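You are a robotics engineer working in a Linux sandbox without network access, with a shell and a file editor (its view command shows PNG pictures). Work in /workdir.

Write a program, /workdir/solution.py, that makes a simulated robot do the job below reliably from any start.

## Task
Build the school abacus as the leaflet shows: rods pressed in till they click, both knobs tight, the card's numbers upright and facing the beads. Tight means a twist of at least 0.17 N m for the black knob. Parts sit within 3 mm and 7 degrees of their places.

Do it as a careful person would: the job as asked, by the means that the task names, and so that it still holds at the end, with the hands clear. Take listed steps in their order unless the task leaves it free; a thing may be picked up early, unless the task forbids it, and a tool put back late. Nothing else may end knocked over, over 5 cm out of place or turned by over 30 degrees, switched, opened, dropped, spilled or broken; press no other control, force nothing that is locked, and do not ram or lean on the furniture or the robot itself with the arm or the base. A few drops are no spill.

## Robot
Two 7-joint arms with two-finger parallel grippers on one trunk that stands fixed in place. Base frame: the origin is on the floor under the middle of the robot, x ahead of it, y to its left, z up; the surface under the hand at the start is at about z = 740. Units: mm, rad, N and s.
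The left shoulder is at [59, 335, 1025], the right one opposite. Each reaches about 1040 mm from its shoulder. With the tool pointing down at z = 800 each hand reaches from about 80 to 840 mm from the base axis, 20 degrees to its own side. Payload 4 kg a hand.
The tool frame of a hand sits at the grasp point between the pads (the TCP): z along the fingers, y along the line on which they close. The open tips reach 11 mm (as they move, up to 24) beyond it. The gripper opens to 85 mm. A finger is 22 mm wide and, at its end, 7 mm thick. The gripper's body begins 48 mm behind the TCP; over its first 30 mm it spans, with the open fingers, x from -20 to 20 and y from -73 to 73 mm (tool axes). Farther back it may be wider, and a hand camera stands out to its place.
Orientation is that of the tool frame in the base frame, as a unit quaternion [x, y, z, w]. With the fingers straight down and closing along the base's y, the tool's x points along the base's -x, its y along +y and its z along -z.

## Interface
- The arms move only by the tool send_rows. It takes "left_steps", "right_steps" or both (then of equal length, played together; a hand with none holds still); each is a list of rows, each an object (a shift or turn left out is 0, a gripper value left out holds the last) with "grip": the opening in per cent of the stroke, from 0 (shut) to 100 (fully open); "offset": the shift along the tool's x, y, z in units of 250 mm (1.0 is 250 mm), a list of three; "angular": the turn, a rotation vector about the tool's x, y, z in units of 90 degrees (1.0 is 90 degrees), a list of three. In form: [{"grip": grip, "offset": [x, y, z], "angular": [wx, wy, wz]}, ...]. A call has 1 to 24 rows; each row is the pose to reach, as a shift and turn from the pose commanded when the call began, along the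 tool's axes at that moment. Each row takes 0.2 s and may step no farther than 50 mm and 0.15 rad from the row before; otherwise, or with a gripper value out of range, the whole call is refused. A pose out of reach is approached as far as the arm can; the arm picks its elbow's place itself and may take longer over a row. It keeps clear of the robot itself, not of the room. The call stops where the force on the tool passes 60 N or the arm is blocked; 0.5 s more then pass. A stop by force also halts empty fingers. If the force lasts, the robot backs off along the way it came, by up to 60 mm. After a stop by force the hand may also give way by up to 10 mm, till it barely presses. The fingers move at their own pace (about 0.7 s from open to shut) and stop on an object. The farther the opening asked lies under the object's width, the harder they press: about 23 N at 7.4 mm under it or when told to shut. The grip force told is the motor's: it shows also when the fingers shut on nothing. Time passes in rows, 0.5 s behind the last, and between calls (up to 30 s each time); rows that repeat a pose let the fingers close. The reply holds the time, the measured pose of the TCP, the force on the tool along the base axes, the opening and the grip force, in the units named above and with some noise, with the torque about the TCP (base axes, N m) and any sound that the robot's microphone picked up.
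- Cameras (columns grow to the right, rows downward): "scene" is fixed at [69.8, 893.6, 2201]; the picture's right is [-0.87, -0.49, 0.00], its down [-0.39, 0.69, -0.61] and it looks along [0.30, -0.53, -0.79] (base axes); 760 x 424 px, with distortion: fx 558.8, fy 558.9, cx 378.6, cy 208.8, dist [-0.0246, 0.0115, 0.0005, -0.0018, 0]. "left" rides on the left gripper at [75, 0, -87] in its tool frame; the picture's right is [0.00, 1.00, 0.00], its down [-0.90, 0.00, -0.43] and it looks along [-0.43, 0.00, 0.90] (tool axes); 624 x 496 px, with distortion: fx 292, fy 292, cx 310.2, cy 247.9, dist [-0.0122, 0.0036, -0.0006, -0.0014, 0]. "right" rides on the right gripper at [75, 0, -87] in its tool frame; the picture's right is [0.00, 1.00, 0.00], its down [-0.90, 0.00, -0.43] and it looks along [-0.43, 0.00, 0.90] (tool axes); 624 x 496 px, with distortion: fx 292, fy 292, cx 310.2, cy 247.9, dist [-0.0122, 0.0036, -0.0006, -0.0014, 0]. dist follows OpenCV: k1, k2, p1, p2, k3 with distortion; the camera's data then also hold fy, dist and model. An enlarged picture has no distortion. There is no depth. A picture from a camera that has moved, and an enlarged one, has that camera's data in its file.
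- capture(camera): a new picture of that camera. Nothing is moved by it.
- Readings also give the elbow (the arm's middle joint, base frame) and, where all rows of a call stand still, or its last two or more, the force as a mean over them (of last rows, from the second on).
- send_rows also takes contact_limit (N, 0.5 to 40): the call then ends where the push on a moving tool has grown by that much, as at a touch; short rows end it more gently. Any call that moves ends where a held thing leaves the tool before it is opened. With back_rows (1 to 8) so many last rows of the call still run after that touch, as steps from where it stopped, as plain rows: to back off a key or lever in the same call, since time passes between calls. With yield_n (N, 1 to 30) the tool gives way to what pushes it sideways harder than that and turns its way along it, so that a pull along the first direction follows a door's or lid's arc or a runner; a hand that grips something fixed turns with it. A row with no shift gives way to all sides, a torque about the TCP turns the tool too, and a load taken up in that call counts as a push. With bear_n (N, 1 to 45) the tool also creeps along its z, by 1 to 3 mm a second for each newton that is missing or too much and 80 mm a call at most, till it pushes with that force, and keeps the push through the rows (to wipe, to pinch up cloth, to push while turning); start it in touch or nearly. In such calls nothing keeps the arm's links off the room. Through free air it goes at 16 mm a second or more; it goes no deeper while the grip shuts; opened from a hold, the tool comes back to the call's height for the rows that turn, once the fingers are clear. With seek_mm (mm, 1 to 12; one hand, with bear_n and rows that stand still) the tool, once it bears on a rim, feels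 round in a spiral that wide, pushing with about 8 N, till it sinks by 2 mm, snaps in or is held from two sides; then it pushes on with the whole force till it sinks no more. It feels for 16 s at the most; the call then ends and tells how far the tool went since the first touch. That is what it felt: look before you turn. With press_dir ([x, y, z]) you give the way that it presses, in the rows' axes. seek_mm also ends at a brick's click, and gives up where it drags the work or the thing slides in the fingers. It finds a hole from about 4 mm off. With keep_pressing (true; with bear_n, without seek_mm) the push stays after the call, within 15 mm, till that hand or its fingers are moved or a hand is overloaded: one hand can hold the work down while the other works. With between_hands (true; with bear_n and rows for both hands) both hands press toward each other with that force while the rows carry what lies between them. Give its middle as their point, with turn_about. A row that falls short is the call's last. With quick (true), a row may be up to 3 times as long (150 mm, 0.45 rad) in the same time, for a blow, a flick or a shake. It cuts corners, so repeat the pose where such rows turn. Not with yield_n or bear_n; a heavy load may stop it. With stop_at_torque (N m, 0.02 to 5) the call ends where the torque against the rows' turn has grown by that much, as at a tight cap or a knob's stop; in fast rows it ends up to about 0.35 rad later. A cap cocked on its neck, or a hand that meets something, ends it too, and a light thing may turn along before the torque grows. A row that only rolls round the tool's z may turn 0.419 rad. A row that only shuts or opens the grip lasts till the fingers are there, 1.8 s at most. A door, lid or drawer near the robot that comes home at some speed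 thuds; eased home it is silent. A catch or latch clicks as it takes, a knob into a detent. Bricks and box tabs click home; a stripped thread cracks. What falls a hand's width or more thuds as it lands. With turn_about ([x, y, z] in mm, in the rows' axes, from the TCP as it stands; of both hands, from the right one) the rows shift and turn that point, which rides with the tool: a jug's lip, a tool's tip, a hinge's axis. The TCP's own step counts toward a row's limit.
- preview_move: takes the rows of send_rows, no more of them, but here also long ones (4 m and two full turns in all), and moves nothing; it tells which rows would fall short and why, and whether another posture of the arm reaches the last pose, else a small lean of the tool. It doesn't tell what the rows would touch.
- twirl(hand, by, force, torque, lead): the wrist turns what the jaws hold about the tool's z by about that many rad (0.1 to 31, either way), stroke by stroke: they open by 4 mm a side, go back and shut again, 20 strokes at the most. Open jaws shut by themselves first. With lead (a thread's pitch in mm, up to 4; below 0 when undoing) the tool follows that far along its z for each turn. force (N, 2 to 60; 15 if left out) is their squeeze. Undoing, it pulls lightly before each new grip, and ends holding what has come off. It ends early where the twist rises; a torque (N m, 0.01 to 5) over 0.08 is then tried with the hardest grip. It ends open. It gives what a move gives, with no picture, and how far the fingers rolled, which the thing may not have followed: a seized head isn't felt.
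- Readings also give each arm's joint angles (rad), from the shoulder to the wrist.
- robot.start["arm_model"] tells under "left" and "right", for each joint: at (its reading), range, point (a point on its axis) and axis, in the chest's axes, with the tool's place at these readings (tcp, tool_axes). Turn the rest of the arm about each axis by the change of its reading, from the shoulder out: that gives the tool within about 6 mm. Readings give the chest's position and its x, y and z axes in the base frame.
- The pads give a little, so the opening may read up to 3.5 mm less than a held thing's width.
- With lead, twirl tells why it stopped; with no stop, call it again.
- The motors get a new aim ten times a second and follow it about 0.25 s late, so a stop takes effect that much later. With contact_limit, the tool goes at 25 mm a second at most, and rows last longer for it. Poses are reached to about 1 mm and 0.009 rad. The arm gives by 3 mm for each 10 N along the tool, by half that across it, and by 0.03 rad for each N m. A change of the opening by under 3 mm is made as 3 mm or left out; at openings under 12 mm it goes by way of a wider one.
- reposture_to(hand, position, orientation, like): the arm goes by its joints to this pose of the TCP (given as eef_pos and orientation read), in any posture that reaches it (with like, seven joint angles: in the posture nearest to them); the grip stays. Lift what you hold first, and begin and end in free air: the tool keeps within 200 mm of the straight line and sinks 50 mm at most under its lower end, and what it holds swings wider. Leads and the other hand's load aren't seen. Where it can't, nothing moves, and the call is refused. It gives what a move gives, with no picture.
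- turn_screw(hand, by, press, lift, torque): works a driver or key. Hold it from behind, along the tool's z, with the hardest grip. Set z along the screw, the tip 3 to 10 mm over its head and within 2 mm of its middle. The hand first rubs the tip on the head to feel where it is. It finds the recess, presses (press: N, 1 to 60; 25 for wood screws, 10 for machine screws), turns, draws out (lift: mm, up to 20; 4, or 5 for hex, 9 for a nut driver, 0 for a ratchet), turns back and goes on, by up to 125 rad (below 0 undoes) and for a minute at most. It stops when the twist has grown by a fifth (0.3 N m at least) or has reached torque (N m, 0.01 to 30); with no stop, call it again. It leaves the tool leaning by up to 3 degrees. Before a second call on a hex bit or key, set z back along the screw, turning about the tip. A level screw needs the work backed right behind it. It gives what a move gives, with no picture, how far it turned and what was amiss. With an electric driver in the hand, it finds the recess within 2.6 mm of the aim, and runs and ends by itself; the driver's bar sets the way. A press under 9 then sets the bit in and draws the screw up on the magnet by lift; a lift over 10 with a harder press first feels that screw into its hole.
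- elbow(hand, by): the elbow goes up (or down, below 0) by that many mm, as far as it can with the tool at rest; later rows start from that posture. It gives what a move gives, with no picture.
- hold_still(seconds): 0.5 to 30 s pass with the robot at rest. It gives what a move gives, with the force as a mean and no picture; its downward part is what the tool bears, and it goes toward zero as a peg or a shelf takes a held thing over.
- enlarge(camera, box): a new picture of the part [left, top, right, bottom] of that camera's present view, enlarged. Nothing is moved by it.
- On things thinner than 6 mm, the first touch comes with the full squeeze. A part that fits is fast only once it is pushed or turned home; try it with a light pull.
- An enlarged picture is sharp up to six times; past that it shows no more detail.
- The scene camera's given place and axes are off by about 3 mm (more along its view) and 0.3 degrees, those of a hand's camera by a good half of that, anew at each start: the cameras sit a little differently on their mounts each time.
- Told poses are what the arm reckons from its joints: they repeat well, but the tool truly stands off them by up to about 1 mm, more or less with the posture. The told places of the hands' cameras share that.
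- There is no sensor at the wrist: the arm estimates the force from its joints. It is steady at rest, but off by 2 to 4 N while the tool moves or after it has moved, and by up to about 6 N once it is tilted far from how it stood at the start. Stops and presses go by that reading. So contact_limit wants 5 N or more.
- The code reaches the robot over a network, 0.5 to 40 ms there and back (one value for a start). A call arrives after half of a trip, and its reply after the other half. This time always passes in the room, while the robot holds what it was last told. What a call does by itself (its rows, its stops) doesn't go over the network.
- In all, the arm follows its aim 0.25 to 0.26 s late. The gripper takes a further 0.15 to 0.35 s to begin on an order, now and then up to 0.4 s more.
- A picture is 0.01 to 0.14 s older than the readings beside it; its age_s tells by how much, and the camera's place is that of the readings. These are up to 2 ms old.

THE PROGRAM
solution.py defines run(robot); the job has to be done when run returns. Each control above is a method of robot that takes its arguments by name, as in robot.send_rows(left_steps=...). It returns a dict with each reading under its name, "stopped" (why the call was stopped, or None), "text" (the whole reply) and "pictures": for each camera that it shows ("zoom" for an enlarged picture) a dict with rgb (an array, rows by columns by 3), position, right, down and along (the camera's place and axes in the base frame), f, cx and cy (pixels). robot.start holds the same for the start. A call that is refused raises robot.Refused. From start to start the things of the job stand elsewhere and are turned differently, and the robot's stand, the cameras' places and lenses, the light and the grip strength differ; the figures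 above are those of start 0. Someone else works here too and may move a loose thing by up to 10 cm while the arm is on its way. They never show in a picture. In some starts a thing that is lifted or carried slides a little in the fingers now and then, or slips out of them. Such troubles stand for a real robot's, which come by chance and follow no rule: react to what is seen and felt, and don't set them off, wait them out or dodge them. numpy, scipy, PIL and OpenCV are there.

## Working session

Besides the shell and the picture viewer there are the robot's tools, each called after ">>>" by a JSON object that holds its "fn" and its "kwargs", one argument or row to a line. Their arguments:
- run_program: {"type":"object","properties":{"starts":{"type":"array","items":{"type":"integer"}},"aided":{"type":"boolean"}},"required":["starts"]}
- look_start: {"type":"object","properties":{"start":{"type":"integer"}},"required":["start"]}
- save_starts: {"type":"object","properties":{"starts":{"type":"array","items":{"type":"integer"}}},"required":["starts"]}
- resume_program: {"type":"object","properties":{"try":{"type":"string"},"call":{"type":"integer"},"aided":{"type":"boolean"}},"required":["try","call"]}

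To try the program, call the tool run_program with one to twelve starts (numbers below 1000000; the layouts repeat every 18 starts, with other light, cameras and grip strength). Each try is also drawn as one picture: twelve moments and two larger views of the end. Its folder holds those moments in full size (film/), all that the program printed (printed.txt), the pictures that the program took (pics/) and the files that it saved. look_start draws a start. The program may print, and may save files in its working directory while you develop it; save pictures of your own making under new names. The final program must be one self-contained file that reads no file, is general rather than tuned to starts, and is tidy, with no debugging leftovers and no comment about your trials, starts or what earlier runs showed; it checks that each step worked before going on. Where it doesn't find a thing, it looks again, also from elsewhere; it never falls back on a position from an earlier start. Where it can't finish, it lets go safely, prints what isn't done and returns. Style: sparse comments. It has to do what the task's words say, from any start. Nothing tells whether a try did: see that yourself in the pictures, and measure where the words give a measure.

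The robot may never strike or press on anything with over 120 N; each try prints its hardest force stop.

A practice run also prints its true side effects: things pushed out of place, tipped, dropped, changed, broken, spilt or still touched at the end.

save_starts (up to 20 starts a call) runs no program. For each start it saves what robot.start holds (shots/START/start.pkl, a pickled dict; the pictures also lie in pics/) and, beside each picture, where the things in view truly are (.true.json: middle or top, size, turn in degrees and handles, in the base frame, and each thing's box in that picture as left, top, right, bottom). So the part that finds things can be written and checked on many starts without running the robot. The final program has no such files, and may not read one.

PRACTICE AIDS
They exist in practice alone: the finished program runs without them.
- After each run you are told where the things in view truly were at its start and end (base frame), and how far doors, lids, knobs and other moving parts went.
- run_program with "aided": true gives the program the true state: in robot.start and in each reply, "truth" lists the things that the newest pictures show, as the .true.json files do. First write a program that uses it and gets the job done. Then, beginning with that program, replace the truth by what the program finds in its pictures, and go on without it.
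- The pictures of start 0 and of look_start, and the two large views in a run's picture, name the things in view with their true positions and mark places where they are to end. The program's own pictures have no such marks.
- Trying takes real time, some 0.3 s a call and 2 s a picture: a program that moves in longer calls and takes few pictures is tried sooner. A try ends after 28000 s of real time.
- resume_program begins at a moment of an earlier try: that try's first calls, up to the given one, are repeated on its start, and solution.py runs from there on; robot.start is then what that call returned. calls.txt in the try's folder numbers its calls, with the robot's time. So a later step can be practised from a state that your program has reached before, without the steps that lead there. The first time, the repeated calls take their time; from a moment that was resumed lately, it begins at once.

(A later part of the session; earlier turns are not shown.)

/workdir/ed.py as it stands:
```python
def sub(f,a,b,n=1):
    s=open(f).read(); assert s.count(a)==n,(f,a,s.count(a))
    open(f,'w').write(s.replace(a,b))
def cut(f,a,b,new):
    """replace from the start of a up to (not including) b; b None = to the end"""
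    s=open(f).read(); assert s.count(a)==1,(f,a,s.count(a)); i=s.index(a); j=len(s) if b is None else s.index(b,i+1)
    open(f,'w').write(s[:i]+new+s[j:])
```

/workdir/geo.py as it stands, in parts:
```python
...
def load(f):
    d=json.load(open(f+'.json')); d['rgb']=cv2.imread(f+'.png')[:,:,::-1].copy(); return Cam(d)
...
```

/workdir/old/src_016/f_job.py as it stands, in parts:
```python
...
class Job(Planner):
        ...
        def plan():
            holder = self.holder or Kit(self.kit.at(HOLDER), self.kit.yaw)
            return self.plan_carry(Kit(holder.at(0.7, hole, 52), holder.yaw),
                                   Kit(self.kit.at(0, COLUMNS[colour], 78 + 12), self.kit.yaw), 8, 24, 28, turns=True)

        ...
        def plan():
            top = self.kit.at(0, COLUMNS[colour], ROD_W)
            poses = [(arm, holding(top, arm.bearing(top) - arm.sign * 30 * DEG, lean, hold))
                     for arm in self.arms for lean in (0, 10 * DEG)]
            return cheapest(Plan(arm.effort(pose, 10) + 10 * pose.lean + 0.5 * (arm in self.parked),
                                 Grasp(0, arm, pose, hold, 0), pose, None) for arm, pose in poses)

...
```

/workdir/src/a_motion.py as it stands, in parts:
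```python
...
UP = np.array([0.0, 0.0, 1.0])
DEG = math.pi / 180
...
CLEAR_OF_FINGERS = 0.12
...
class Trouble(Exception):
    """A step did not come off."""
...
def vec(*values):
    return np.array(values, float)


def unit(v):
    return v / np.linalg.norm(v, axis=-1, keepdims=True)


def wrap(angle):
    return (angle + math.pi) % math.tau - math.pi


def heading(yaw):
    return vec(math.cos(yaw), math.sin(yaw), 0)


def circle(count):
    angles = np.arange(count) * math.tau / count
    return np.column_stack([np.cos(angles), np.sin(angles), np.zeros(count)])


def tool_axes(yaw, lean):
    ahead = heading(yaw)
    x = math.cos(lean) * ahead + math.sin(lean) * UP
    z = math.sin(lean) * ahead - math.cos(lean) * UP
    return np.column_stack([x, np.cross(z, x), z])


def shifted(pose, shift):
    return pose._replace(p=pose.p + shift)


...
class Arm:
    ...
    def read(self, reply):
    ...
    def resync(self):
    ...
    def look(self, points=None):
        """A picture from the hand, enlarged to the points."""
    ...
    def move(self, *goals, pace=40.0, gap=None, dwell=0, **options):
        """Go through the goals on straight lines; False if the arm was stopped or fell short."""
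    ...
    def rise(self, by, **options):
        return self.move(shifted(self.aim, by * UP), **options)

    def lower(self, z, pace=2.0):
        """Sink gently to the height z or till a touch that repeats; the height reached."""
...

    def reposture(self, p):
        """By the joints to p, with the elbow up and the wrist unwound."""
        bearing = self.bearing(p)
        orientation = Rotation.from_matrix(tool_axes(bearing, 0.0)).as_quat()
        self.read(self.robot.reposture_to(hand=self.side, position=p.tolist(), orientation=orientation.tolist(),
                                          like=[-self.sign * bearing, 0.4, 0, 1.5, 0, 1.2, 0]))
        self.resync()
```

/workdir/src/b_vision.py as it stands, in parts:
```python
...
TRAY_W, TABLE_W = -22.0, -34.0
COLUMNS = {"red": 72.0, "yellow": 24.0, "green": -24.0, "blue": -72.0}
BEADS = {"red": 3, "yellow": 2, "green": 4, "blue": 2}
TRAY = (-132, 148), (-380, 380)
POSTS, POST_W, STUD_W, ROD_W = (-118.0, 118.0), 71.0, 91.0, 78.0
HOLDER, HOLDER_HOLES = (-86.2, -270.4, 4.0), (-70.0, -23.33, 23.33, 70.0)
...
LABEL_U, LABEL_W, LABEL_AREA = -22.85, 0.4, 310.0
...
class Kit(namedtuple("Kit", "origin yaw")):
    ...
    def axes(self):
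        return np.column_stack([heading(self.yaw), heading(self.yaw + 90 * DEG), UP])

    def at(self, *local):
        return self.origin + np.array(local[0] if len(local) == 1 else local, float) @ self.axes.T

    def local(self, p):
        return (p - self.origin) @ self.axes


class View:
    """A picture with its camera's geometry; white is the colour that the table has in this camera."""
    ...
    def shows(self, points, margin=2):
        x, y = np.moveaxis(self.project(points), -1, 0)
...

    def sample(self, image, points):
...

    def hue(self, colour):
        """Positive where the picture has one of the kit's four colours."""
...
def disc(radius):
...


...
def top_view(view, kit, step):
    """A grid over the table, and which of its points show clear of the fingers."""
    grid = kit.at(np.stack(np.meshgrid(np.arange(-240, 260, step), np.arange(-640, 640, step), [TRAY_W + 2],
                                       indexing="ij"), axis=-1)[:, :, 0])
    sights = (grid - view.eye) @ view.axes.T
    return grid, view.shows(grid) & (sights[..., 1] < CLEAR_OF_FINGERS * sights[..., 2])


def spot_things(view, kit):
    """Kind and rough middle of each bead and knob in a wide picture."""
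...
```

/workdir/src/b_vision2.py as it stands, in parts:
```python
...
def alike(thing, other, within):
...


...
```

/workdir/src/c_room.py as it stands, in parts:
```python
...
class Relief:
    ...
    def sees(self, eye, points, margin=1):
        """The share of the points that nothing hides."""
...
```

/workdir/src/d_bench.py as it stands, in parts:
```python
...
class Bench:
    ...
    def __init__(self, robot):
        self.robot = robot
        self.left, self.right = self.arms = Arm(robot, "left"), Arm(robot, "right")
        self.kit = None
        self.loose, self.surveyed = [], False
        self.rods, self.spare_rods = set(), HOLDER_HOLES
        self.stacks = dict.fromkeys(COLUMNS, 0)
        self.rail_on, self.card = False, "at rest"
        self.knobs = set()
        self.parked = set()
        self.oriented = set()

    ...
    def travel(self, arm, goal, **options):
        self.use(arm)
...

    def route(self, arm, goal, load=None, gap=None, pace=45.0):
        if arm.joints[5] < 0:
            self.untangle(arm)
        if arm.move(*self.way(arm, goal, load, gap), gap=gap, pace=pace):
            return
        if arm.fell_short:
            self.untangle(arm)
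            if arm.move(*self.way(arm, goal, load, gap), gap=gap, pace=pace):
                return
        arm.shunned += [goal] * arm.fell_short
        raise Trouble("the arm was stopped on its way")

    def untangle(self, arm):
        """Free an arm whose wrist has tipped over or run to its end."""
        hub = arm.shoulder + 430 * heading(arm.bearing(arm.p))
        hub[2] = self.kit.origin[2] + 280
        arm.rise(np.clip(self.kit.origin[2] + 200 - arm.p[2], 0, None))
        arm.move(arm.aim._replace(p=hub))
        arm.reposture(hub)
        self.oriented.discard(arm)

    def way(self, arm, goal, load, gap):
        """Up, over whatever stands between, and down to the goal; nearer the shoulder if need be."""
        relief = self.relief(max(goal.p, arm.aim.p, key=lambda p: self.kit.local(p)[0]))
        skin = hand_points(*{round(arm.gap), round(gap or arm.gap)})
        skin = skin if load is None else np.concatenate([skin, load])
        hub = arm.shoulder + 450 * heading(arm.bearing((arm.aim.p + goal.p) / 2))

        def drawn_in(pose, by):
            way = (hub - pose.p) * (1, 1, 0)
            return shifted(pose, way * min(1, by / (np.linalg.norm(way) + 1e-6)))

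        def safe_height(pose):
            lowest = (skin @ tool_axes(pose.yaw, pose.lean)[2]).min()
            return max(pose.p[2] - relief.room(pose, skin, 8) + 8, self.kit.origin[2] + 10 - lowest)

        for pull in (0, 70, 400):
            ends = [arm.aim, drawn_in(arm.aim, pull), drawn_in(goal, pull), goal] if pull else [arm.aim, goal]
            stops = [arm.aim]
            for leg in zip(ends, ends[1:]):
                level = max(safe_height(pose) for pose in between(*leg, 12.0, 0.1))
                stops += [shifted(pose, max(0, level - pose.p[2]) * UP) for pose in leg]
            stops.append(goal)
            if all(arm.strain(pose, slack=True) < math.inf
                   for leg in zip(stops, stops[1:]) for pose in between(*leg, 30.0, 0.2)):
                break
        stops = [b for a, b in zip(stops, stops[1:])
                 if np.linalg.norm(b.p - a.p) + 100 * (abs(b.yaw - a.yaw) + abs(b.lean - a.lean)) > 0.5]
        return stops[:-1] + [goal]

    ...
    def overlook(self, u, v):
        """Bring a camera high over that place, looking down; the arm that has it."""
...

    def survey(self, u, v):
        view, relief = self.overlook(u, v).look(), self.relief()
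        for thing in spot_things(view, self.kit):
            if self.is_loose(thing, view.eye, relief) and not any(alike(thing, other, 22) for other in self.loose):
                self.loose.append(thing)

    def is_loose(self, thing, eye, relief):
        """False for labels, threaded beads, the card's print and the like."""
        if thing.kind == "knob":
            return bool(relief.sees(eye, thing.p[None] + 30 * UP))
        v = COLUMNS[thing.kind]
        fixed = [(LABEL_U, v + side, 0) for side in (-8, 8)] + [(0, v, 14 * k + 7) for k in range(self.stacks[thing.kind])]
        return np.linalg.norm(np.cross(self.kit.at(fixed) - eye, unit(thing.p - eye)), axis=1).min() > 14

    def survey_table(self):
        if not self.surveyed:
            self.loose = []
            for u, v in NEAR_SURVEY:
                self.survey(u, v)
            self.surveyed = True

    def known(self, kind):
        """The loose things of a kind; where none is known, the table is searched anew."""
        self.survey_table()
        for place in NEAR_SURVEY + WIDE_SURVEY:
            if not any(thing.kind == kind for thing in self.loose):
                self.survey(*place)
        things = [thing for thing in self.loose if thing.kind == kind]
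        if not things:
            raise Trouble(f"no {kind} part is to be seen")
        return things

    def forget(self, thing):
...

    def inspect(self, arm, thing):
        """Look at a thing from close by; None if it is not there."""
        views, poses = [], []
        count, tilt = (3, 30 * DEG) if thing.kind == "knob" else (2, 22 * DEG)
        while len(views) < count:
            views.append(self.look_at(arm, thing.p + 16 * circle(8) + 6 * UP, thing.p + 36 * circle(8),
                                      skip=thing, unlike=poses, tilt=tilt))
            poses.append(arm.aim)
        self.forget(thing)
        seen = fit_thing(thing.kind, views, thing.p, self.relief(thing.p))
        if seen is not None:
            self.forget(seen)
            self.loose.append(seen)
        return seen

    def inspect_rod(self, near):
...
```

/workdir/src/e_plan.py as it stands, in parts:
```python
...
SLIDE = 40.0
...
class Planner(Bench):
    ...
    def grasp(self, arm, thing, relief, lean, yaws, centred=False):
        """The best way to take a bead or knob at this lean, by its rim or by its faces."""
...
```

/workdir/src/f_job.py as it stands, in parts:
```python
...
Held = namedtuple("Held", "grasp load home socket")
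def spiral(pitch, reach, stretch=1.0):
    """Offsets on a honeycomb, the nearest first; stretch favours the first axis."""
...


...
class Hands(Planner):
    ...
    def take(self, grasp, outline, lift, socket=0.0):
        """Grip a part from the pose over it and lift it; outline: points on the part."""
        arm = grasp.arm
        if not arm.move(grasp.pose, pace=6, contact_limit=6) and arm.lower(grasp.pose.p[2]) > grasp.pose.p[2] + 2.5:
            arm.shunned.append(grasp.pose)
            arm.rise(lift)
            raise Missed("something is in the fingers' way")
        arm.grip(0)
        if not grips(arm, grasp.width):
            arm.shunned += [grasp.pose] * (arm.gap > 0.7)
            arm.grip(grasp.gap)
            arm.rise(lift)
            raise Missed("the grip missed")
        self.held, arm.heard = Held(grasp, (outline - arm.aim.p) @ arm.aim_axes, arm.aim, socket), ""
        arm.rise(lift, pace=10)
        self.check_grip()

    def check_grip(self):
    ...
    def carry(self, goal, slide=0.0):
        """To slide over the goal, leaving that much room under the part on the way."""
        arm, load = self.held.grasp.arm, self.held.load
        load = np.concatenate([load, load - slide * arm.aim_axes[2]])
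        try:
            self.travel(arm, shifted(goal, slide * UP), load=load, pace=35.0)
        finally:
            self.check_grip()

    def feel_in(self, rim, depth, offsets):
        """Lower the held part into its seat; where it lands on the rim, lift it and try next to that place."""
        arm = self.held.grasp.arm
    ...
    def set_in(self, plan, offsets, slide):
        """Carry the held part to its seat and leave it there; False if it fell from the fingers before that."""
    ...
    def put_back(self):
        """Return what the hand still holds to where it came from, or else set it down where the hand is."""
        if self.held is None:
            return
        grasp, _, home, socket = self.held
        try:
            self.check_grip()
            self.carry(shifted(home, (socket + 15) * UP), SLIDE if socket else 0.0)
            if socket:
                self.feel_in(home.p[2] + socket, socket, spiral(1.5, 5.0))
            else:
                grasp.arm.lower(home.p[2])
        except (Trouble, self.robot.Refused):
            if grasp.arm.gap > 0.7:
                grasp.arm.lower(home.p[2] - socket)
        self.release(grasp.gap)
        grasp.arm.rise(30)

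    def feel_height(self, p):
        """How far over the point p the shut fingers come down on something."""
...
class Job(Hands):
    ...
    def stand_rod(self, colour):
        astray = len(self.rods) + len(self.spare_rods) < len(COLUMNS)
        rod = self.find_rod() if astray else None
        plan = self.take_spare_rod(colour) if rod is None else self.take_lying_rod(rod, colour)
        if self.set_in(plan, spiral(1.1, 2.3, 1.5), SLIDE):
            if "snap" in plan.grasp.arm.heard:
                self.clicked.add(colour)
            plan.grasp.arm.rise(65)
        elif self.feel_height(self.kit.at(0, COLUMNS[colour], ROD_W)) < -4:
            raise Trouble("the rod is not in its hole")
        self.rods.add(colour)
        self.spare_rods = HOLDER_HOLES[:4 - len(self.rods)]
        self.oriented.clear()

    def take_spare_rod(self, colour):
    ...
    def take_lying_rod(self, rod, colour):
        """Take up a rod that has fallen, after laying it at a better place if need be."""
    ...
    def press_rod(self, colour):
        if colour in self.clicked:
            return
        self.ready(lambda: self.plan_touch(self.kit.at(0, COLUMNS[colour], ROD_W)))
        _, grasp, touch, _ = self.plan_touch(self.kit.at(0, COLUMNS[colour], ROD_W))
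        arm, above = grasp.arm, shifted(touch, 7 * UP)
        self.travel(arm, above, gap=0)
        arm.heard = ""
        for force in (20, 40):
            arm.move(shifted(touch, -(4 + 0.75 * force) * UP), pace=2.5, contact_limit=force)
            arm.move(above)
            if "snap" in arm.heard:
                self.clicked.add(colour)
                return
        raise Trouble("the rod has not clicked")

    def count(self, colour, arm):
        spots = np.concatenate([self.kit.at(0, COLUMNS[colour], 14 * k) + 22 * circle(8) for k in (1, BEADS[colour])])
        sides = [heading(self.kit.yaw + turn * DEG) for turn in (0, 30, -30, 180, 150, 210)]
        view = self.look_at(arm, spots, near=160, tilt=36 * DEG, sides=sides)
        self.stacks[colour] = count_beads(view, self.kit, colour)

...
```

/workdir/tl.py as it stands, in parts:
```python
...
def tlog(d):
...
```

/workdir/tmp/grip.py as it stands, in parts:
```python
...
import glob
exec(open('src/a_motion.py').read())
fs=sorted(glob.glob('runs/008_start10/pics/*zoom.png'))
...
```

View /workdir/tmp/a.png

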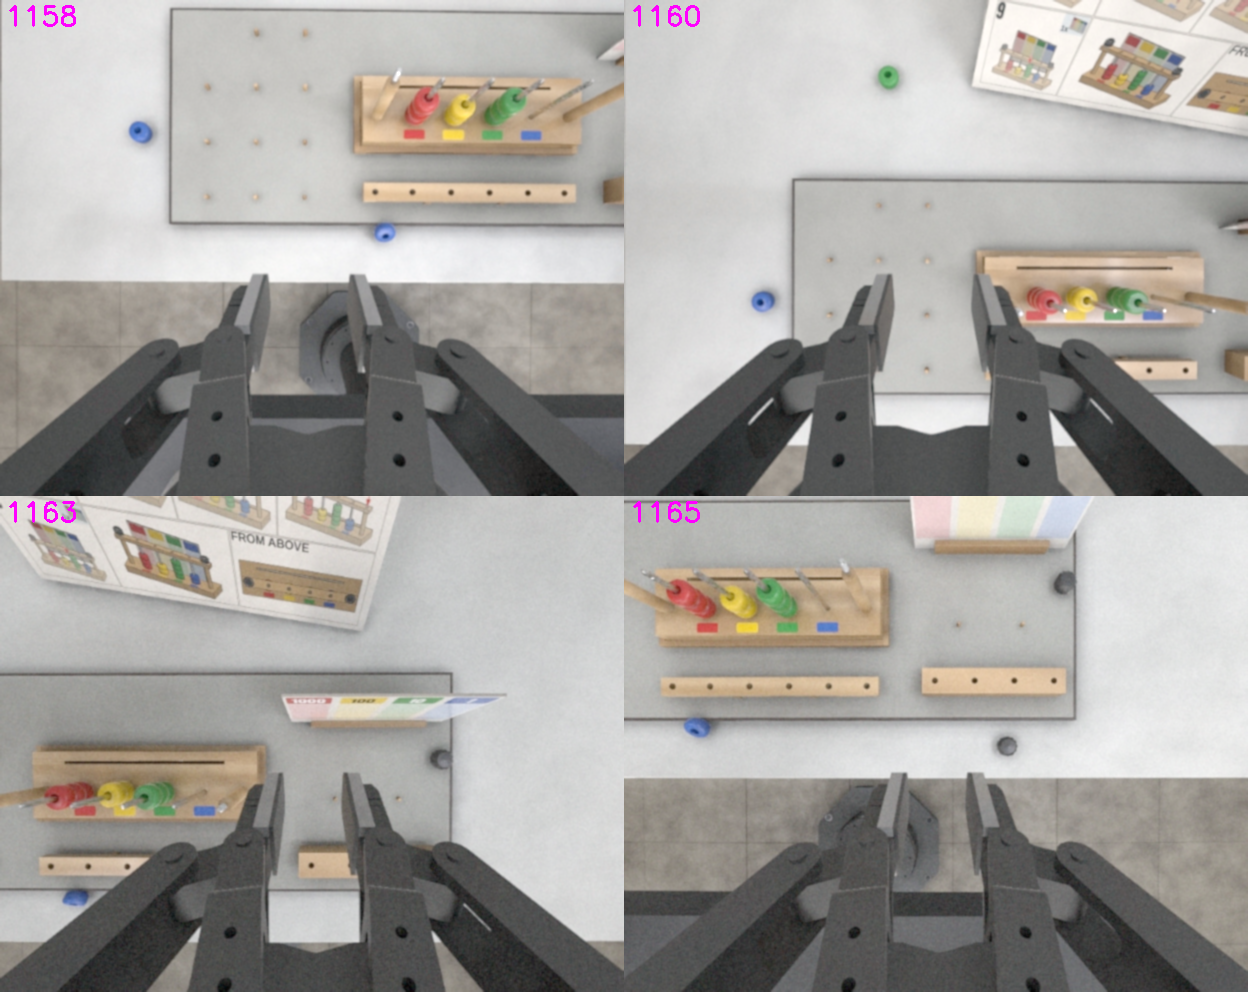

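```bash
cd /workdir && cat > t_far.py <<'E'
from tl import *
import devlib
def spots(view,kit):
    grid = kit.at(np.stack(np.meshgrid(np.arange(-240, 420, 2), np.arange(-640, 640, 2), [TRAY_W + 2], indexing="ij"), axis=-1)[:, :, 0])
    sights = (grid - view.eye) @ view.axes.T
    shown=view.shows(grid) & (sights[..., 1] < CLEAR_OF_FINGERS * sights[..., 2])
    bright = np.where(shown, view.sample(view.rgb.max(axis=2), grid), 0).astype(np.float32)
    near, far = (cv2.morphologyEx(bright, cv2.MORPH_CLOSE, disc(radius)) for radius in (3, 11))
    masks = {colour: view.sample(view.hue(colour), grid) > 0 for colour in COLUMNS}
    masks["knob"] = (near < 0.58 * far) & (near < 0.5) & (view.sample(np.ptp(view.rgb, axis=2), grid) < 0.06)
    whole = cv2.erode(shown.astype(np.uint8), disc(6))
    found = []
    for kind, mask in masks.items():
        mask = cv2.morphologyEx((mask & shown).astype(np.uint8), cv2.MORPH_CLOSE, disc(3))
        depth = 2 * cv2.distanceTransform(mask, cv2.DIST_L2, 5)
        smooth = cv2.GaussianBlur(depth, (0, 0), 1.5)
        while smooth.max() > 5:
            cell = np.unravel_index(smooth.argmax(), smooth.shape)
            if depth[cell] < 21 and whole[cell]:
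                ring=view.sample(view.rgb,grid[cell]+24*circle(24))
                tint=np.ptp(ring,axis=1)/(ring.mean(axis=1)+0.05)
                found.append((kind,kit.local(grid[cell]),depth[cell],(tint>0.2).mean(),grid[cell]))
            cv2.circle(smooth, (int(cell[1]), int(cell[0])), 10, 0, -1)
    return found
out=[]
for d in sorted(glob.glob('runs/0*_start*/log.pkl')):
    name=d.split('/')[1]
    if int(name[:3])<16: continue
    try: L=tlog(name)
    except Exception as e: print(name,e); continue
    seen=set()
    for n,e in L.items():
        v=e['view']
        if e['kit'] is None or v.f>300 or abs(v.eye[2]-1124)>15: continue
        key=tuple((e['kit'].local(v.eye)[:2]/30).round())
        if key in seen: continue
        seen.add(key)
        for k,p,dep,t,P in spots(v,e['kit']):
            real=any(k in x['name'] and np.linalg.norm((P-x['centre'])[:2])<18 for x in e['truth'] or [])
            out.append((name,n,k,p[:2],dep,t,real,e['truth'] is not None,e['kit'].local(v.eye)[:2]))
pickle.dump(out,open('tmp/far.pkl','wb'))
E
timeout 560 python t_far.py; python - <<'E'
import pickle,numpy as np,collections
o=pickle.load(open('/workdir/tmp/far.pkl','rb'))
print(len(o),len({x[0] for x in o}))
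R=[x for x in o if x[6]]
print('real depth',np.percentile([x[4] for x in R],[0,1,5,25,50,100]),'tint',np.percentile([x[5] for x in R],[50,90,99,100]))
for k in ('red','yellow','green','blue','knob'):
    F=[x for x in o if x[2]==k and not x[6] and x[3][0]>200]
    print(k,len(F),np.percentile([x[4] for x in F],[0,25,50,75,90,100]).round(1) if F else '', 'u',np.percentile([x[3][0] for x in F],[0,10,50,100]) if F else '','v',np.percentile([x[3][1] for x in F],[0,10,50,90,100]) if F else '')
    for x in F:
        if x[4]>8 and x[5]<0.2: print('   ',x[:3],x[3].round(),round(x[4],1),round(x[5],2),x[7],x[8].round())
E
```

```text
bash:  6248 Killed                     timeout 560 python t_far.py
Traceback (most recent call last):
  File "<stdin>", line 2, in <module>
FileNotFoundError: [Errno 2] No such file or directory: '/workdir/tmp/far.pkl'
```

```bash
cd /workdir && python - <<'E'
from ed import *
sub('t_far.py',"""    try: L=tlog(name)
    except Exception as e: print(name,e); continue
    seen=set()
    for n,e in L.items():
        v=e['view']
        if e['kit'] is None or v.f>300 or abs(v.eye[2]-1124)>15: continue
""","""    L=pickle.load(open(d,'rb'))
    seen=set()
    for e in L:
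        if 'no' not in e or not e['kit'] or e['picture']['f']>300 or abs(e['picture']['position'][2]-1124)>15: continue
        n=e['no']; e['picture']['rgb']=cv2.imdecode(e['picture']['rgb'],1); v=View(e['picture'],e['white'],*e['eye']); e['kit']=Kit(*e['kit'])
""")
E
free -g | head -2; timeout 560 python t_far.py; cat > t_far2.py <<'E'
import pickle,numpy as np,collections
o=pickle.load(open('/workdir/tmp/far.pkl','rb'))
print(len(o),len({x[0] for x in o}))
R=[x for x in o if x[6]]
print('real depth',np.percentile([x[4] for x in R],[0,1,5,25,50,100]),'tint',np.percentile([x[5] for x in R],[50,90,99,100]))
for k in ('red','yellow','green','blue','knob'):
    F=[x for x in o if x[2]==k and not x[6] and x[3][0]>200]
    print(k,len(F),np.percentile([x[4] for x in F],[0,25,50,75,90,100]).round(1) if F else '', 'u',np.percentile([x[3][0] for x in F],[0,10,50,100]) if F else '','v',np.percentile([x[3][1] for x in F],[0,10,50,90,100]) if F else '')
    for x in F:
        if x[4]>8 and x[5]<0.2: print('   ',x[:3],x[3].round(),round(x[4],1),round(x[5],2),x[7],x[8].round())
E
python t_far2.py | head -60
```

```text
               total        used        free      shared  buff/cache   available
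Mem:               3           0           3           0           0           3
708 23
real depth [ 8.          8.         10.78759956 12.78759956 13.18139935 15.18139935] tint [0.         0.04166667 0.25       1.        ]
red 0  u  v 
yellow 0  u  v 
green 0  u  v 
blue 1 [7.2 7.2 7.2 7.2 7.2 7.2] u [342. 342. 342. 342.] v [56. 56. 56. 56. 56.]
knob 2 [10.  10.2 10.4 10.6 10.7 10.8] u [328. 336. 368. 408.] v [-266.  -255.4 -213.  -170.6 -160. ]
    ('021_start43', 172, 'knob') [ 328. -266.] 10.8 0.0 True [ 149. -302.]
    ('022_start57', 366, 'knob') [ 408. -160.] 10.0 0.0 True [ 151. -300.]
```

```bash
cd /workdir && python tr.py 022_start64 165 470 'attempt|XX|snap|DROP|feel_height|thud|HELD|take |find_rod|feel_in' | head -60; python tr.py 022_start64 165 182
```

```text
 175 259 ! send_rows heard: thud | 
 175 259 XX feel_in Dropped('the part has slipped out of the fingers')
 180 271 feel_height = -5.46
 200 301 find_rod = rod(17.3 88.3 3.0) t90/42
 203 311 take G[l c2.3 (42.1 110.7 25.2) y42 l-25 hold[-19.8 0. 35.1] gap18] . 25
 207 319 feel_in 852.72 13 .
 208 319 HELD [(array([-0. , -0.2, -1.9]), 179, [824.0, 916.0])]
 212 329 feel_in = (-16.3 55.3 67.9)
 214 332 attempt standing the yellow column's rod . yellow
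 217 341 take G[l c0.0 (-85.3 -246.4 36.0) y-90 l0 hold[0. 0. 0.] gap26] . 34 26
 221 350 ! send_rows heard: thud
 222 351 DROPPED 9 11 (45.2 -149.7 109.2)
 222 351 XX carry Dropped('on purpose')
 227 360 take G[l c0.0 (-85.3 -246.4 36.0) y-90 l0 hold[0. 0. 0.] gap26] . 34 26
 231 367 XX take Missed('the grip missed')
 252 407 find_rod = rod(88.2 -132.0 -19.0) t90/42
 253 420 take G[r c2.5 (106.1 -116.0 0.8) y42 l0 hold[-24. -0. 21.] gap18] . 25
 270 453 take G[r c4.1 (-25.5 -246.3 2.8) y135 l-35 hold[-15.6 0. 39. ] gap13] . 25
 274 462 feel_in 855.19 13 .
 275 462 HELD [(array([0.8, 0.9, 0.8]), 1, [826.0, 918.0])]
 278 471 feel_in = (11.7 4.3 67.4)
 280 474 attempt standing the green column's rod . green
 283 480 take G[r c0.0 (-88.4 -291.7 35.9) y90 l0 hold[0. 0. 0.] gap26] . 34 26
 289 493 DROPPED 6 6 (0.7 -23.9 109.8)
 289 493 XX carry Dropped('on purpose')
 293 500 ! send_rows heard: snap | 
 295 502 feel_height = -0.21
 295 502 attempt standing the blue column's rod . blue
 298 508 take G[r c0.0 (-88.2 -338.6 35.9) y90 l0 hold[0. 0. 0.] gap26] . 34 26
 303 520 feel_in 832.01 13 .
 304 520 HELD []
 307 529 feel_in = (-0.1 -71.2 45.4)
 309 531 attempt pressing in the blue column's rod . blue
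 313 541 ! send_rows heard: snap | 
 314 541 attempt pressing in the green column's rod . green
 368 639 XX attempt Trouble("pressing in the green column's rod did not come off")
 167 250 lower = (-19.1 52.7 71.9) z845.9 (asked 836.8) F[-1.3 -0.1 1.8] gap6.1
 171 254 lower = (-15.0 56.0 72.2) z846.2 (asked 836.8) F[-0.6 1.8 2.7] gap5.6
 175 259 ! send_rows heard: thud | 
 175 259 lower = (-15.6 57.2 72.0) z846.0 (asked 836.8) F[-1.3 1.3 -0.3] gap0.0
 175 259 XX feel_in Dropped('the part has slipped out of the fingers')
 176 260 grip = 13 -> 12.8 at (-15.6 57.2 72.0) F[-1.3 1.3 -0.3]
 178 267 lower = (2.2 73.7 109.3) z883.3 (asked 883.0) F[-0.8 0.1 1.5] gap0.0
 179 270 lower = (2.5 73.7 96.5) z870.5 (asked 870.0) F[ 0.5 -0.2 0.1] gap0.0
 180 271 feel_height = -5.46
 180 271 put_back
 180 271 survey -160 200
 182 273 survey 60 200
```

```bash
cd /workdir && python - <<'E'
import pickle,collections,glob
C=collections.Counter()
for d in glob.glob('runs/02[02]_start*/log.pkl'):
    L=pickle.load(open(d,'rb'))
    for e in L:
        for t in e['truth'] or []:
            if 'rod' in t['name'] and t['tilt']%180<4 and 800<t['centre'][2]<815: C[t['centre'][2]]+=1
print(sorted(C.items()))
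E
python tr.py 022_start58 0 400 'attempt|XX|DROP|take |find_rod|plan_rod|carry' | head -30; python tr.py 022_start60 0 400 'attempt|XX|DROP|take |find_rod|plan_rod|carry' | head -30
```

```text
[(806.0, 2890), (807.0, 337)]
 0 0 attempt finding the kit .
 28 47 attempt standing the red column's rod . red
 32 59 take G[l c0.0 (-84.2 -200.8 36.0) y-90 l0 hold[0. 0. 0.] gap26] . 34 26
 35 64 carry (-0.0 72.0 70.0) y-90 l0 40.00
 37 68 DROPPED 7 15 (-36.7 -49.0 175.6)
 37 68 XX carry Dropped('on purpose')
 45 82 take G[l c0.0 (-83.6 -200.7 36.0) y-90 l0 hold[0. 0. 0.] gap26] . 34 26
 49 88 XX take Missed('the grip missed')
 67 119 find_rod = rod(-54.5 -70.4 -19.0) t90/107
 67 119 plan_rod_relay = None
 85 158 find_rod = rod(-54.5 -71.4 -19.0) t90/106
 85 158 plan_rod_relay = None
 103 199 find_rod = rod(-54.9 -71.5 -19.0) t90/107
 103 199 plan_rod_relay = None
 124 243 find_rod = rod(-55.7 -68.1 -19.0) t90/105
 124 243 plan_rod_relay = None
 142 282 find_rod = rod(-54.4 -70.1 -19.0) t90/105
 142 282 plan_rod_relay = None
 163 326 find_rod = rod(-55.0 -70.9 -19.0) t90/107
 163 326 plan_rod_relay = None
 163 326 XX attempt Trouble("standing the red column's rod did not come off")
 0 0 attempt finding the kit .
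 28 45 attempt standing the red column's rod . red
 32 58 take G[l c0.0 (-85.3 -199.8 36.0) y-90 l0 hold[0. 0. 0.] gap26] . 34 26
 35 63 carry (-0.0 72.0 70.0) y-90 l0 40.00
 37 68 DROPPED 6 15 (-46.9 -79.1 175.9)
 37 68 XX carry Dropped('on purpose')
 45 81 take G[l c0.0 (-85.2 -199.1 36.0) y-90 l0 hold[0. 0. 0.] gap26] . 34 26
 49 88 XX take Missed('the grip missed')
 80 148 find_rod = None
 88 171 take G[l c0.0 (-85.3 -199.9 36.0) y-90 l0 hold[0. 0. 0.] gap26] . 34 26
 92 178 XX take Missed('the grip missed')
 123 237 find_rod = None
 131 260 take G[l c0.0 (-85.3 -200.0 36.0) y-90 l0 hold[0. 0. 0.] gap26] . 34 26
 135 267 XX take Missed('the grip missed')
 166 328 find_rod = None
 174 352 take G[l c0.0 (-85.5 -199.9 36.0) y-90 l0 hold[0. 0. 0.] gap26] . 34 26
 178 359 XX take Missed('the grip missed')
 209 419 find_rod = None
 217 442 take G[l c0.0 (-85.4 -200.2 36.0) y-90 l0 hold[0. 0. 0.] gap26] . 34 26
 221 448 XX take Missed('the grip missed')
 258 512 find_rod = None
 266 534 take G[l c0.0 (-85.8 -200.0 36.0) y-90 l0 hold[0. 0. 0.] gap26] . 34 26
 270 540 XX take Missed('the grip missed')
 301 598 find_rod = None
 309 620 take G[l c0.0 (-85.5 -199.7 36.0) y-90 l0 hold[0. 0. 0.] gap26] . 34 26
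 313 626 XX take Missed('the grip missed')
 313 626 XX attempt Trouble("standing the red column's rod did not come off")
```

```bash
cd /workdir && cat > t_cnt.py <<'E'
from tl import *
rows=[]
for d in sorted(glob.glob('runs/0*_start*/log.pkl')):
    name=d.split('/')[1]
    if int(name[:3])<int(sys.argv[1]): continue
    for e in pickle.load(open(d,'rb')):
        tr=[x for x in e.get('notes',[]) if x[0]=='count_beads']
        if not tr: continue
        colour=tr[0][1][2]; kit=Kit(*e['kit']); e['picture']['rgb']=cv2.imdecode(e['picture']['rgb'],1); v=View(e['picture'],e['white'],*e['eye'])
        foot=kit.at(0,COLUMNS[colour],0); hue=v.hue(colour); away=math.atan2(*(foot-v.eye)[1::-1])
        k=sum(colour in t['name'] and np.linalg.norm((foot-t['centre'])[:2])<5 for t in e['truth']) if e['truth'] else -1
        ring=np.array([[r*heading(away+s*t*DEG) for r in (7,8.5,10) for t in (35,45,55)] for s in (-1,1)])
        sh=np.array([(v.sample(hue,foot+14*(j+1)*UP+ring)>0).mean(axis=1) for j in range(BEADS[colour])])
        side=round(wrap(away+math.pi)/DEG)
        m=sh.min(axis=1); mine=next((j for j,s in enumerate(m) if s<0.4),len(m))
        if mine!=k or ((m>0.15)&(m<0.75)).any(): print(name,e['no'],colour,'true',k,'old',tr[0][2],'new',mine,'side',side,sh.round(1).tolist())
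        rows.append(side)
print(len(rows),np.unique(np.round(np.array(rows)/15)*15,return_counts=True))
E
python t_cnt.py 17
```

```text
022_start54 171 red true 1 old 1 new 1 side -31 [[0.6, 1.0], [0.0, 0.8], [0.0, 0.0]]
022_start59 195 red true 1 old 2 new 2 side 0 [[1.0, 1.0], [0.9, 0.8], [0.0, 0.0]]
022_start59 451 green true 2 old 2 new 0 side 31 [[1.0, 0.3], [1.0, 1.0], [0.0, 0.0], [0.0, 0.0]]
022_start59 453 green true 2 old 2 new 0 side 31 [[1.0, 0.3], [1.0, 1.0], [0.0, 0.0], [0.0, 0.0]]
022_start59 483 green true 3 old 3 new 1 side 31 [[1.0, 1.0], [1.0, 0.3], [1.0, 1.0], [0.0, 0.0]]
022_start59 533 blue true 1 old 1 new 1 side 1 [[1.0, 1.0], [0.3, 0.4]]
022_start65 289 red true 2 old 2 new 0 side 29 [[1.0, 0.3], [1.0, 1.0], [0.0, 0.0]]
022_start65 440 green true 3 old 3 new 3 side 29 [[1.0, 1.0], [1.0, 0.7], [1.0, 1.0], [0.0, 0.0]]
022_start67 279 yellow true 2 old 2 new 0 side -31 [[0.0, 1.0], [0.6, 0.4]]
71 (array([-180., -150.,  -30.,    0.,   30.,  150.,  180.]), array([ 8, 21, 14,  2,  8, 17,  1]))
```

```bash
cd /workdir && python - <<'E'
from ed import *
f='src/f_job.py'
sub(f,"""        sides = [heading(self.kit.yaw + turn * DEG) for turn in (0, 30, -30, 180, 150, 210)]
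""","""        # Seen from the back, the label behind the stack would pass for one more bead.
        sides = [heading(self.kit.yaw + turn * DEG) for turn in (180, 150, 210, 125, 235)]
""")
sub(f,"""        plan = self.take_spare_rod(colour) if rod is None else self.take_lying_rod(rod, colour)
        if self.set_in(plan, spiral(1.1, 2.3, 1.5), SLIDE):
            if "snap" in plan.grasp.arm.heard:
                self.clicked.add(colour)
            plan.grasp.arm.rise(65)
        elif self.feel_height(self.kit.at(0, COLUMNS[colour], ROD_W)) < -4:
            raise Trouble("the rod is not in its hole")
""","""        plan = self.take_spare_rod(colour) if rod is None else self.take_lying_rod(rod, colour)
        if self.set_in(plan, spiral(1.1, 2.3, 1.5), SLIDE):
            plan.grasp.arm.rise(65)
        elif self.feel_height(self.kit.at(0, COLUMNS[colour], ROD_W)) < -4:
            raise Trouble("the rod is not in its hole")
        if any("snap" in arm.heard for arm in self.arms):
            self.clicked.add(colour)
""")
sub(f,"""        self.held, arm.heard = Held(grasp, (outline - arm.aim.p) @ arm.aim_axes, arm.aim, socket), ""
""","""        self.held = Held(grasp, (outline - arm.aim.p) @ arm.aim_axes, arm.aim, socket)
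        self.left.heard = self.right.heard = ""
""")
sub(f,"""        for force in (20, 40):
            arm.move(shifted(touch, -(4 + 0.75 * force) * UP), pace=2.5, contact_limit=force)
""","""        for force in (20, 40):
            arm.move(shifted(touch, -(4 + 0.75 * force) * UP), pace=2.5, contact_limit=force)
""")
sub(f,"""        except (Trouble, self.robot.Refused):
            if grasp.arm.gap > 0.7:
                grasp.arm.lower(home.p[2] - socket)
""","""        except (Trouble, self.robot.Refused):
            if grasp.arm.gap > 0.7:
                grasp.arm.lower(home.p[2] - socket, pace=4)
""")
sub(f,"""        try:
            self.travel(arm, shifted(goal, slide * UP), load=load, pace=35.0)
        finally:
            self.check_grip()
""","""        try:
            self.travel(arm, shifted(goal, slide * UP), load=load, pace=35.0)
        finally:
            arm.shunned += [self.held.grasp.pose] * arm.fell_short
            self.check_grip()
""")
f='src/d_bench.py'
cut(f,"    def route(self","    def way(self",'''    def route(self, arm, goal, load=None, gap=None, pace=45.0):
        if load is None and arm.tangled():
            self.untangle(arm)
        for again in (True, False):
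            if arm.move(*self.way(arm, goal, load, gap), gap=gap, pace=pace):
                return
            if not (arm.fell_short and again):
                break
            if load is None:
                self.untangle(arm)
        arm.shunned += [goal] * arm.fell_short
        raise Trouble("the arm was stopped on its way")

    def untangle(self, arm):
        """Free an empty arm whose wrist or shoulder has tipped over or run to its end."""
        hub = arm.shoulder + 430 * heading(arm.bearing(arm.p))
        hub[2] = self.kit.origin[2] + 280
        arm.rise(np.clip(self.kit.origin[2] + 200 - arm.p[2], 0, None))
        arm.move(arm.aim._replace(p=hub))
        for p in (hub, arm.shoulder + vec(430, 0, 60)):
            if arm.reposture(p):
                break
        self.oriented.discard(arm)

''')
sub(f,"""        self.loose, self.surveyed = [], False
""","""        self.loose, self.phantoms, self.surveyed = [], [], False
""")
cut(f,"    def survey(self","    def survey_table",'''    def survey(self, u, v):
        view, relief = self.overlook(u, v).look(), self.relief(self.kit.at(FAR, 0, 0))
        for thing in spot_things(view, self.kit):
            fresh = not any(alike(thing, other, 22) for other in self.loose + self.phantoms)
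            if fresh and self.is_loose(thing, view.eye, relief):
                self.loose.append(thing)

    def is_loose(self, thing, eye, relief):
        """False for labels, threaded beads, the print on the card and the leaflet, and the like."""
        sight = unit(eye - thing.p)
        if not relief.sees(eye, (thing.p + 45 * sight / sight[2])[None]):
            return False
        if thing.kind == "knob":
            return self.kit.local(thing.p)[0] < 220
        v, count = COLUMNS[thing.kind], self.stacks[thing.kind]
        fixed = [(LABEL_U, v + side, 0) for side in (-8, 8)] + [(0, v, 14 * k + 7) for k in range(count)]
        return np.linalg.norm(np.cross(self.kit.at(fixed) - eye, sight), axis=1).min() > 14

''')
sub(f,"""        if not things:
            raise Trouble(f"no {kind} part is to be seen")
""","""        if not things:
            self.phantoms = []
            raise Trouble(f"no {kind} part is to be seen")
""")
sub(f,"""        if seen is not None:
            self.forget(seen)
            self.loose.append(seen)
        return seen
""","""        if seen is None:
            self.phantoms.append(thing)
        else:
            self.forget(seen)
            self.loose.append(seen)
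        return seen
""")
f='src/b_vision.py'
sub(f,"np.arange(-240, 260, step)","np.arange(-240, FAR, step)")
sub(f,"TRAY = (-132, 148), (-380, 380)\n","TRAY, FAR = ((-132, 148), (-380, 380)), 400\n")
sub(f,"            if depth[cell] < 21 and whole[cell]:","            if (5 if kit.local(grid[cell])[0] < 240 else 7.5) < depth[cell] < 21 and whole[cell]:")
f='src/a_motion.py'
cut(f,"    def reposture(self",None,'''    def tangled(self):
        return min(self.joints[1], self.joints[5]) < 0

    def reposture(self, p):
        """By the joints to p, with the elbow up and the wrist unwound; False if there is no such way."""
        bearing = self.bearing(p)
        orientation = Rotation.from_matrix(tool_axes(bearing, 0.0)).as_quat()
        try:
            self.read(self.robot.reposture_to(hand=self.side, position=p.tolist(), orientation=orientation.tolist(),
                                              like=[-self.sign * bearing, 0.4, 0, 1.5, 0, 1.2, 0]))
        except self.robot.Refused:
            return False
        self.resync()
        return True
''')
E
python - <<'E'
import pickle,glob,numpy as np
A=[]
for d in glob.glob('/workdir/runs/02*_start*/joints.pkl'):
    J=pickle.load(open(d,'rb')); j=np.array([x[2] for x in J]); A.append(j)
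    neg=[x[0] for x in J if x[2][1]<0]
    if neg: print(d,len(neg),neg[:12])
A=np.concatenate(A); print(np.percentile(A,[0,0.5,5,50,95,99.5,100],axis=0).round(2))
E
```

```text
/workdir/runs/021_start43/joints.pkl 48 [21, 30, 31, 33, 34, 38, 39, 44, 44, 46, 48, 49]
/workdir/runs/021_start37/joints.pkl 91 [27, 50, 52, 100, 102, 155, 157, 159, 162, 162, 164, 164]
/workdir/runs/022_start59/joints.pkl 167 [20, 29, 30, 37, 39, 43, 50, 51, 54, 60, 61, 75]
/workdir/runs/020_start46/joints.pkl 11 [21, 28, 30, 31, 37, 38, 39, 50, 57, 58, 59]
/workdir/runs/022_start57/joints.pkl 340 [20, 27, 71, 73, 75, 76, 78, 82, 84, 86, 88, 96]
/workdir/runs/020_start41/joints.pkl 9 [20, 29, 39, 60, 61, 66, 67, 68, 69]
/workdir/runs/022_start67/joints.pkl 883 [20, 27, 47, 49, 51, 52, 54, 54, 56, 58, 60, 62]
/workdir/runs/022_start65/joints.pkl 222 [20, 27, 29, 30, 32, 42, 44, 45, 46, 66, 73, 86]
/workdir/runs/022_start54/joints.pkl 199 [20, 27, 74, 76, 78, 79, 81, 81, 83, 85, 98, 103]
/workdir/runs/022_start58/joints.pkl 73 [20, 29, 30, 33, 34, 35, 36, 37, 38, 39, 40, 46]
/workdir/runs/022_start64/joints.pkl 58 [20, 27, 29, 30, 32, 36, 38, 39, 40, 44, 46, 51]
/workdir/runs/022_start60/joints.pkl 210 [20, 29, 30, 43, 45, 46, 50, 50, 52, 54, 55, 57]
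/workdir/runs/020_start36/joints.pkl 24 [22, 29, 148, 150, 152, 155, 155, 157, 161, 173, 178, 179]
/workdir/runs/021_start38/joints.pkl 67 [20, 27, 29, 30, 32, 36, 37, 43, 45, 47, 48, 50]
/workdir/runs/021_start40/joints.pkl 109 [20, 29, 30, 43, 43, 45, 48, 50, 52, 54, 56, 57]
[[-3.08 -1.94 -2.99  0.57 -2.16 -1.47 -3.03]
 [-3.08 -1.35 -2.87  0.69 -1.69 -0.7  -2.69]
 [-3.07 -1.12 -2.3   0.92 -0.85  0.64 -1.08]
 [ 0.16  0.18 -0.18  1.64  0.12  1.3   0.81]
 [ 2.75  1.12  2.29  2.13  1.01  1.74  2.02]
 [ 3.06  1.48  2.62  2.28  1.49  2.05  2.82]
 [ 3.08  1.72  2.74  2.45  2.84  2.05  3.07]]
```

```bash
cd /workdir && python - <<'E'
import pickle,glob,numpy as np
np.set_printoptions(precision=2,suppress=True,linewidth=200)
for d in ('022_start65','022_start67','022_start59'):
    J=pickle.load(open(f'runs/{d}/joints.pkl','rb')); last={}
    print(d); k=0
    for n,sd,j,p,q in J:
        s=(j[1]<0)
        if sd in last and last[sd][0]!=s and k<16:
            print(n,sd,np.array(last[sd][1]),np.array(last[sd][2]).round(),'->',np.array(j),np.array(p).round()); k+=1
        last[sd]=(s,j,p)
E
```

```text
022_start65
20 left [ 0.75  0.86  0.32  1.14 -0.26  1.19 -0.81] [556. -13. 869.] -> [ 0.88 -0.12  0.45  2.18  0.35  0.69 -0.64] [ 411.  240. 1012.]
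22 left [ 0.88 -0.12  0.45  2.18  0.35  0.69 -0.64] [ 411.  240. 1012.] -> [ 0.56  0.42  0.52  1.58 -0.22  0.77  0.01] [ 632.  239. 1012.]
27 right [ 0.72  0.47  0.56  1.52 -0.18  0.8  -0.17] [ 632. -162. 1012.] -> [ 1.24 -0.02  0.59  2.09  0.4   0.74 -0.89] [ 411. -162. 1013.]
47 right [ 2.8  -0.85  1.39  1.52  0.85  1.73 -0.65] [ 435. -124. 1054.] -> [ 0.52  0.29  0.03  1.48 -0.01  1.37  0.02] [ 435. -124. 1055.]
66 left [-0.46  0.17  0.11  1.67 -0.02  1.31  1.63] [ 379.  526. 1049.] -> [-0.6  -0.11 -0.87  2.13  0.06  0.66 -0.33] [ 412.  240. 1013.]
68 left [-0.6  -0.11 -0.87  2.13  0.06  0.66 -0.33] [ 412.  240. 1013.] -> [-0.27  0.49 -0.72  1.55  0.61  0.87 -0.64] [ 632.  239. 1013.]
73 right [ 0.69  0.46  0.51  1.51 -0.14  0.8  -0.2 ] [ 633. -162. 1013.] -> [ 1.18 -0.    0.53  2.08  0.39  0.75 -0.9 ] [ 411. -160. 1012.]
75 right [ 1.18 -0.    0.53  2.08  0.39  0.75 -0.9 ] [ 411. -160. 1012.] -> [ 0.9   0.16  0.63  1.93  0.06  0.67 -0.34] [ 508. -210. 1013.]
86 left [-2.04  0.09 -2.41  2.15  0.34  0.68 -0.58] [ 412.  239. 1013.] -> [-2.52 -0.47 -2.43  1.55 -0.4   0.81  0.18] [ 632.  240. 1012.]
91 right [ 0.72  0.46  0.55  1.52 -0.17  0.8  -0.18] [ 631. -162. 1013.] -> [ 1.23 -0.01  0.58  2.08  0.39  0.75 -0.9 ] [ 411. -160. 1013.]
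93 right [ 1.23 -0.01  0.58  2.08  0.39  0.75 -0.9 ] [ 411. -160. 1013.] -> [ 0.94  0.16  0.68  1.93  0.03  0.67 -0.32] [ 508. -210. 1012.]
148 right [ 0.71  0.47  0.53  1.51 -0.16  0.8  -0.19] [ 633. -159. 1012.] -> [ 1.21 -0.01  0.56  2.09  0.4   0.75 -0.9 ] [ 411. -161. 1014.]
150 right [ 1.21 -0.01  0.56  2.09  0.4   0.75 -0.9 ] [ 411. -161. 1014.] -> [ 0.92  0.16  0.66  1.92  0.03  0.68 -0.3 ] [ 510. -211. 1013.]
193 right [ 0.78  0.48  0.64  1.51 -0.25  0.81 -0.12] [ 632. -162. 1012.] -> [ 1.37 -0.02  0.72  2.08  0.4   0.75 -0.9 ] [ 411. -160. 1014.]
195 right [ 1.37 -0.02  0.72  2.08  0.4   0.75 -0.9 ] [ 411. -160. 1014.] -> [ 0.97  0.16  0.71  1.93  0.02  0.67 -0.3 ] [ 508. -209. 1013.]
271 left [-2.78 -0.69 -1.56  1.58 -0.98  1.8   2.25] [ 479.  422. 1053.] -> [-0.23  0.29 -0.01  1.48  0.    1.36  0.01] [ 480.  421. 1054.]
022_start67
20 left [ 0.89  0.81  0.42  1.28 -0.33  1.13 -0.7 ] [509. -30. 869.] -> [ 1.36 -0.18  0.58  2.22  0.55  0.83 -1.1 ] [ 362.  189. 1011.]
22 left [ 1.36 -0.18  0.58  2.22  0.55  0.83 -1.1 ] [ 362.  189. 1011.] -> [ 0.82  0.35  0.65  1.71 -0.16  0.73 -0.15] [ 581.  188. 1013.]
27 right [ 0.27  0.3  -0.03  1.72  0.19  0.71 -0.41] [ 581. -212. 1012.] -> [ 0.42 -0.16 -0.15  2.22  0.31  0.74 -0.77] [ 363. -210. 1012.]
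29 right [ 0.42 -0.16 -0.15  2.22  0.31  0.74 -0.77] [ 363. -210. 1012.] -> [ 0.24  0.24  0.09  2.08 -0.03  0.83 -0.13] [ 388. -274.  912.]
47 left [-0.53  0.17  0.03  1.66 -0.01  1.31  1.6 ] [ 381.  525. 1049.] -> [-0.83 -0.4  -1.07  2.17 -0.34  0.76 -0.08] [ 361.  189. 1012.]
54 right [ 0.71  0.32  0.55  1.72 -0.1   0.71 -0.16] [ 582. -210. 1012.] -> [ 0.98 -0.19  0.31  2.23  0.47  0.78 -0.95] [ 363. -210. 1013.]
58 right [ 0.87 -0.01  0.62  2.08  0.18  0.65 -0.37] [ 460. -259. 1013.] -> [ 0.39  0.66  0.45  1.67 -0.35  0.89  0.2 ] [ 541. -277.  845.]
134 right [ 0.62  0.3   0.43  1.73 -0.04  0.7  -0.2 ] [ 580. -212. 1013.] -> [ 0.9  -0.18  0.24  2.23  0.44  0.78 -0.92] [ 362. -210. 1013.]
138 right [ 0.79 -0.01  0.54  2.08  0.18  0.65 -0.36] [ 461. -260. 1013.] -> [ 0.3   0.63  0.41  1.72 -0.32  0.85  0.25] [ 532. -310.  846.]
145 right [ 1.21  0.07  0.94  2.18  0.13  0.5  -0.37] [ 452. -238.  974.] -> [ 1.23 -0.02  0.9   1.94  0.2   0.8  -0.42] [ 474. -233. 1055.]
146 right [ 1.23 -0.02  0.9   1.94  0.2   0.8  -0.42] [ 474. -233. 1055.] -> [ 0.23  0.29  0.    1.49 -0.    1.36  0.01] [ 475. -233. 1054.]
336 right [ 0.83  0.34  0.73  1.73 -0.23  0.73 -0.04] [ 582. -211. 1013.] -> [ 1.24 -0.22  0.52  2.24  0.55  0.82 -1.03] [ 362. -211. 1013.]
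338 right [ 1.24 -0.22  0.52  2.24  0.55  0.82 -1.03] [ 362. -211. 1013.] -> [ 0.59  1.    0.38  0.98 -0.34  1.22 -0.25] [641. -56. 829.]
380 right [ 0.89  0.36  0.82  1.74 -0.29  0.73  0.02] [ 582. -212. 1012.] -> [ 1.36 -0.23  0.61  2.24  0.57  0.84 -1.07] [ 363. -211. 1012.]
393 left [-2.86 -0.35 -1.94  1.64 -0.33  1.38  2.01] [ 380.  526. 1049.] -> [-2.23  0.13 -2.85  2.19  0.43  0.75 -0.9 ] [ 362.  188. 1012.]
395 left [-2.23  0.13 -2.85  2.19  0.43  0.75 -0.9 ] [ 362.  188. 1012.] -> [-2.42 -0.36 -2.56  1.68 -0.16  0.73 -0.11] [ 582.  188. 1012.]
022_start59
20 left [ 0.25  0.53 -0.22  1.8   0.15  0.83 -1.04] [461. 158. 869.] -> [ 0.24 -0.29  0.21  2.3   0.11  0.69 -0.1 ] [ 359.  340. 1012.]
22 left [ 0.24 -0.29  0.21  2.3   0.11  0.69 -0.1 ] [ 359.  340. 1012.] -> [ 0.21  0.26  0.3   1.78 -0.15  0.68  0.16] [ 579.  341. 1012.]
29 right [ 1.57  0.11  0.62  1.98  0.39  0.86 -1.19] [ 360.  -58. 1012.] -> [ 1.63 -0.81  1.31  1.68  0.78  1.68  0.73] [ 382. -525. 1050.]
75 left [ 0.75  0.96 -0.29  1.01  0.26  1.2   0.56] [ 466. -152.  844.] -> [ 0.03 -0.28  0.07  2.3   0.    0.69  0.04] [ 359.  341. 1013.]
77 left [ 0.03 -0.28  0.07  2.3   0.    0.69  0.04] [ 359.  341. 1013.] -> [ 0.04  0.25  0.08  1.77 -0.05  0.68  0.07] [ 579.  341. 1013.]
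124 right [ 2.93 -0.8   1.46  1.52  0.8   1.69 -0.54] [ 401.  -72. 1055.] -> [0.65 0.29 0.   1.49 0.01 1.36 0.01] [ 401.  -72. 1053.]
168 left [-0.54  0.6  -0.64  2.26 -0.15  0.16  1.19] [440. 239. 820.] -> [-0.98 -0.36 -0.6   2.28 -0.5   0.8   0.64] [ 359.  340. 1014.]
170 left [-0.98 -0.36 -0.6   2.28 -0.5   0.8   0.64] [ 359.  340. 1014.] -> [-0.66  0.38 -0.86  1.75  0.49  0.75 -0.41] [ 579.  342. 1012.]
177 right [ 1.44  0.1   0.47  1.98  0.41  0.86 -1.21] [ 359.  -59. 1012.] -> [ 1.63 -0.81  1.31  1.68  0.78  1.68  0.73] [ 382. -525. 1050.]
730 right [ 2.61 -0.85  1.23  1.73  1.01  1.64 -1.18] [ 455. -163. 1054.] -> [ 0.42  0.29  0.02  1.49 -0.    1.36  0.02] [ 455. -163. 1054.]
```

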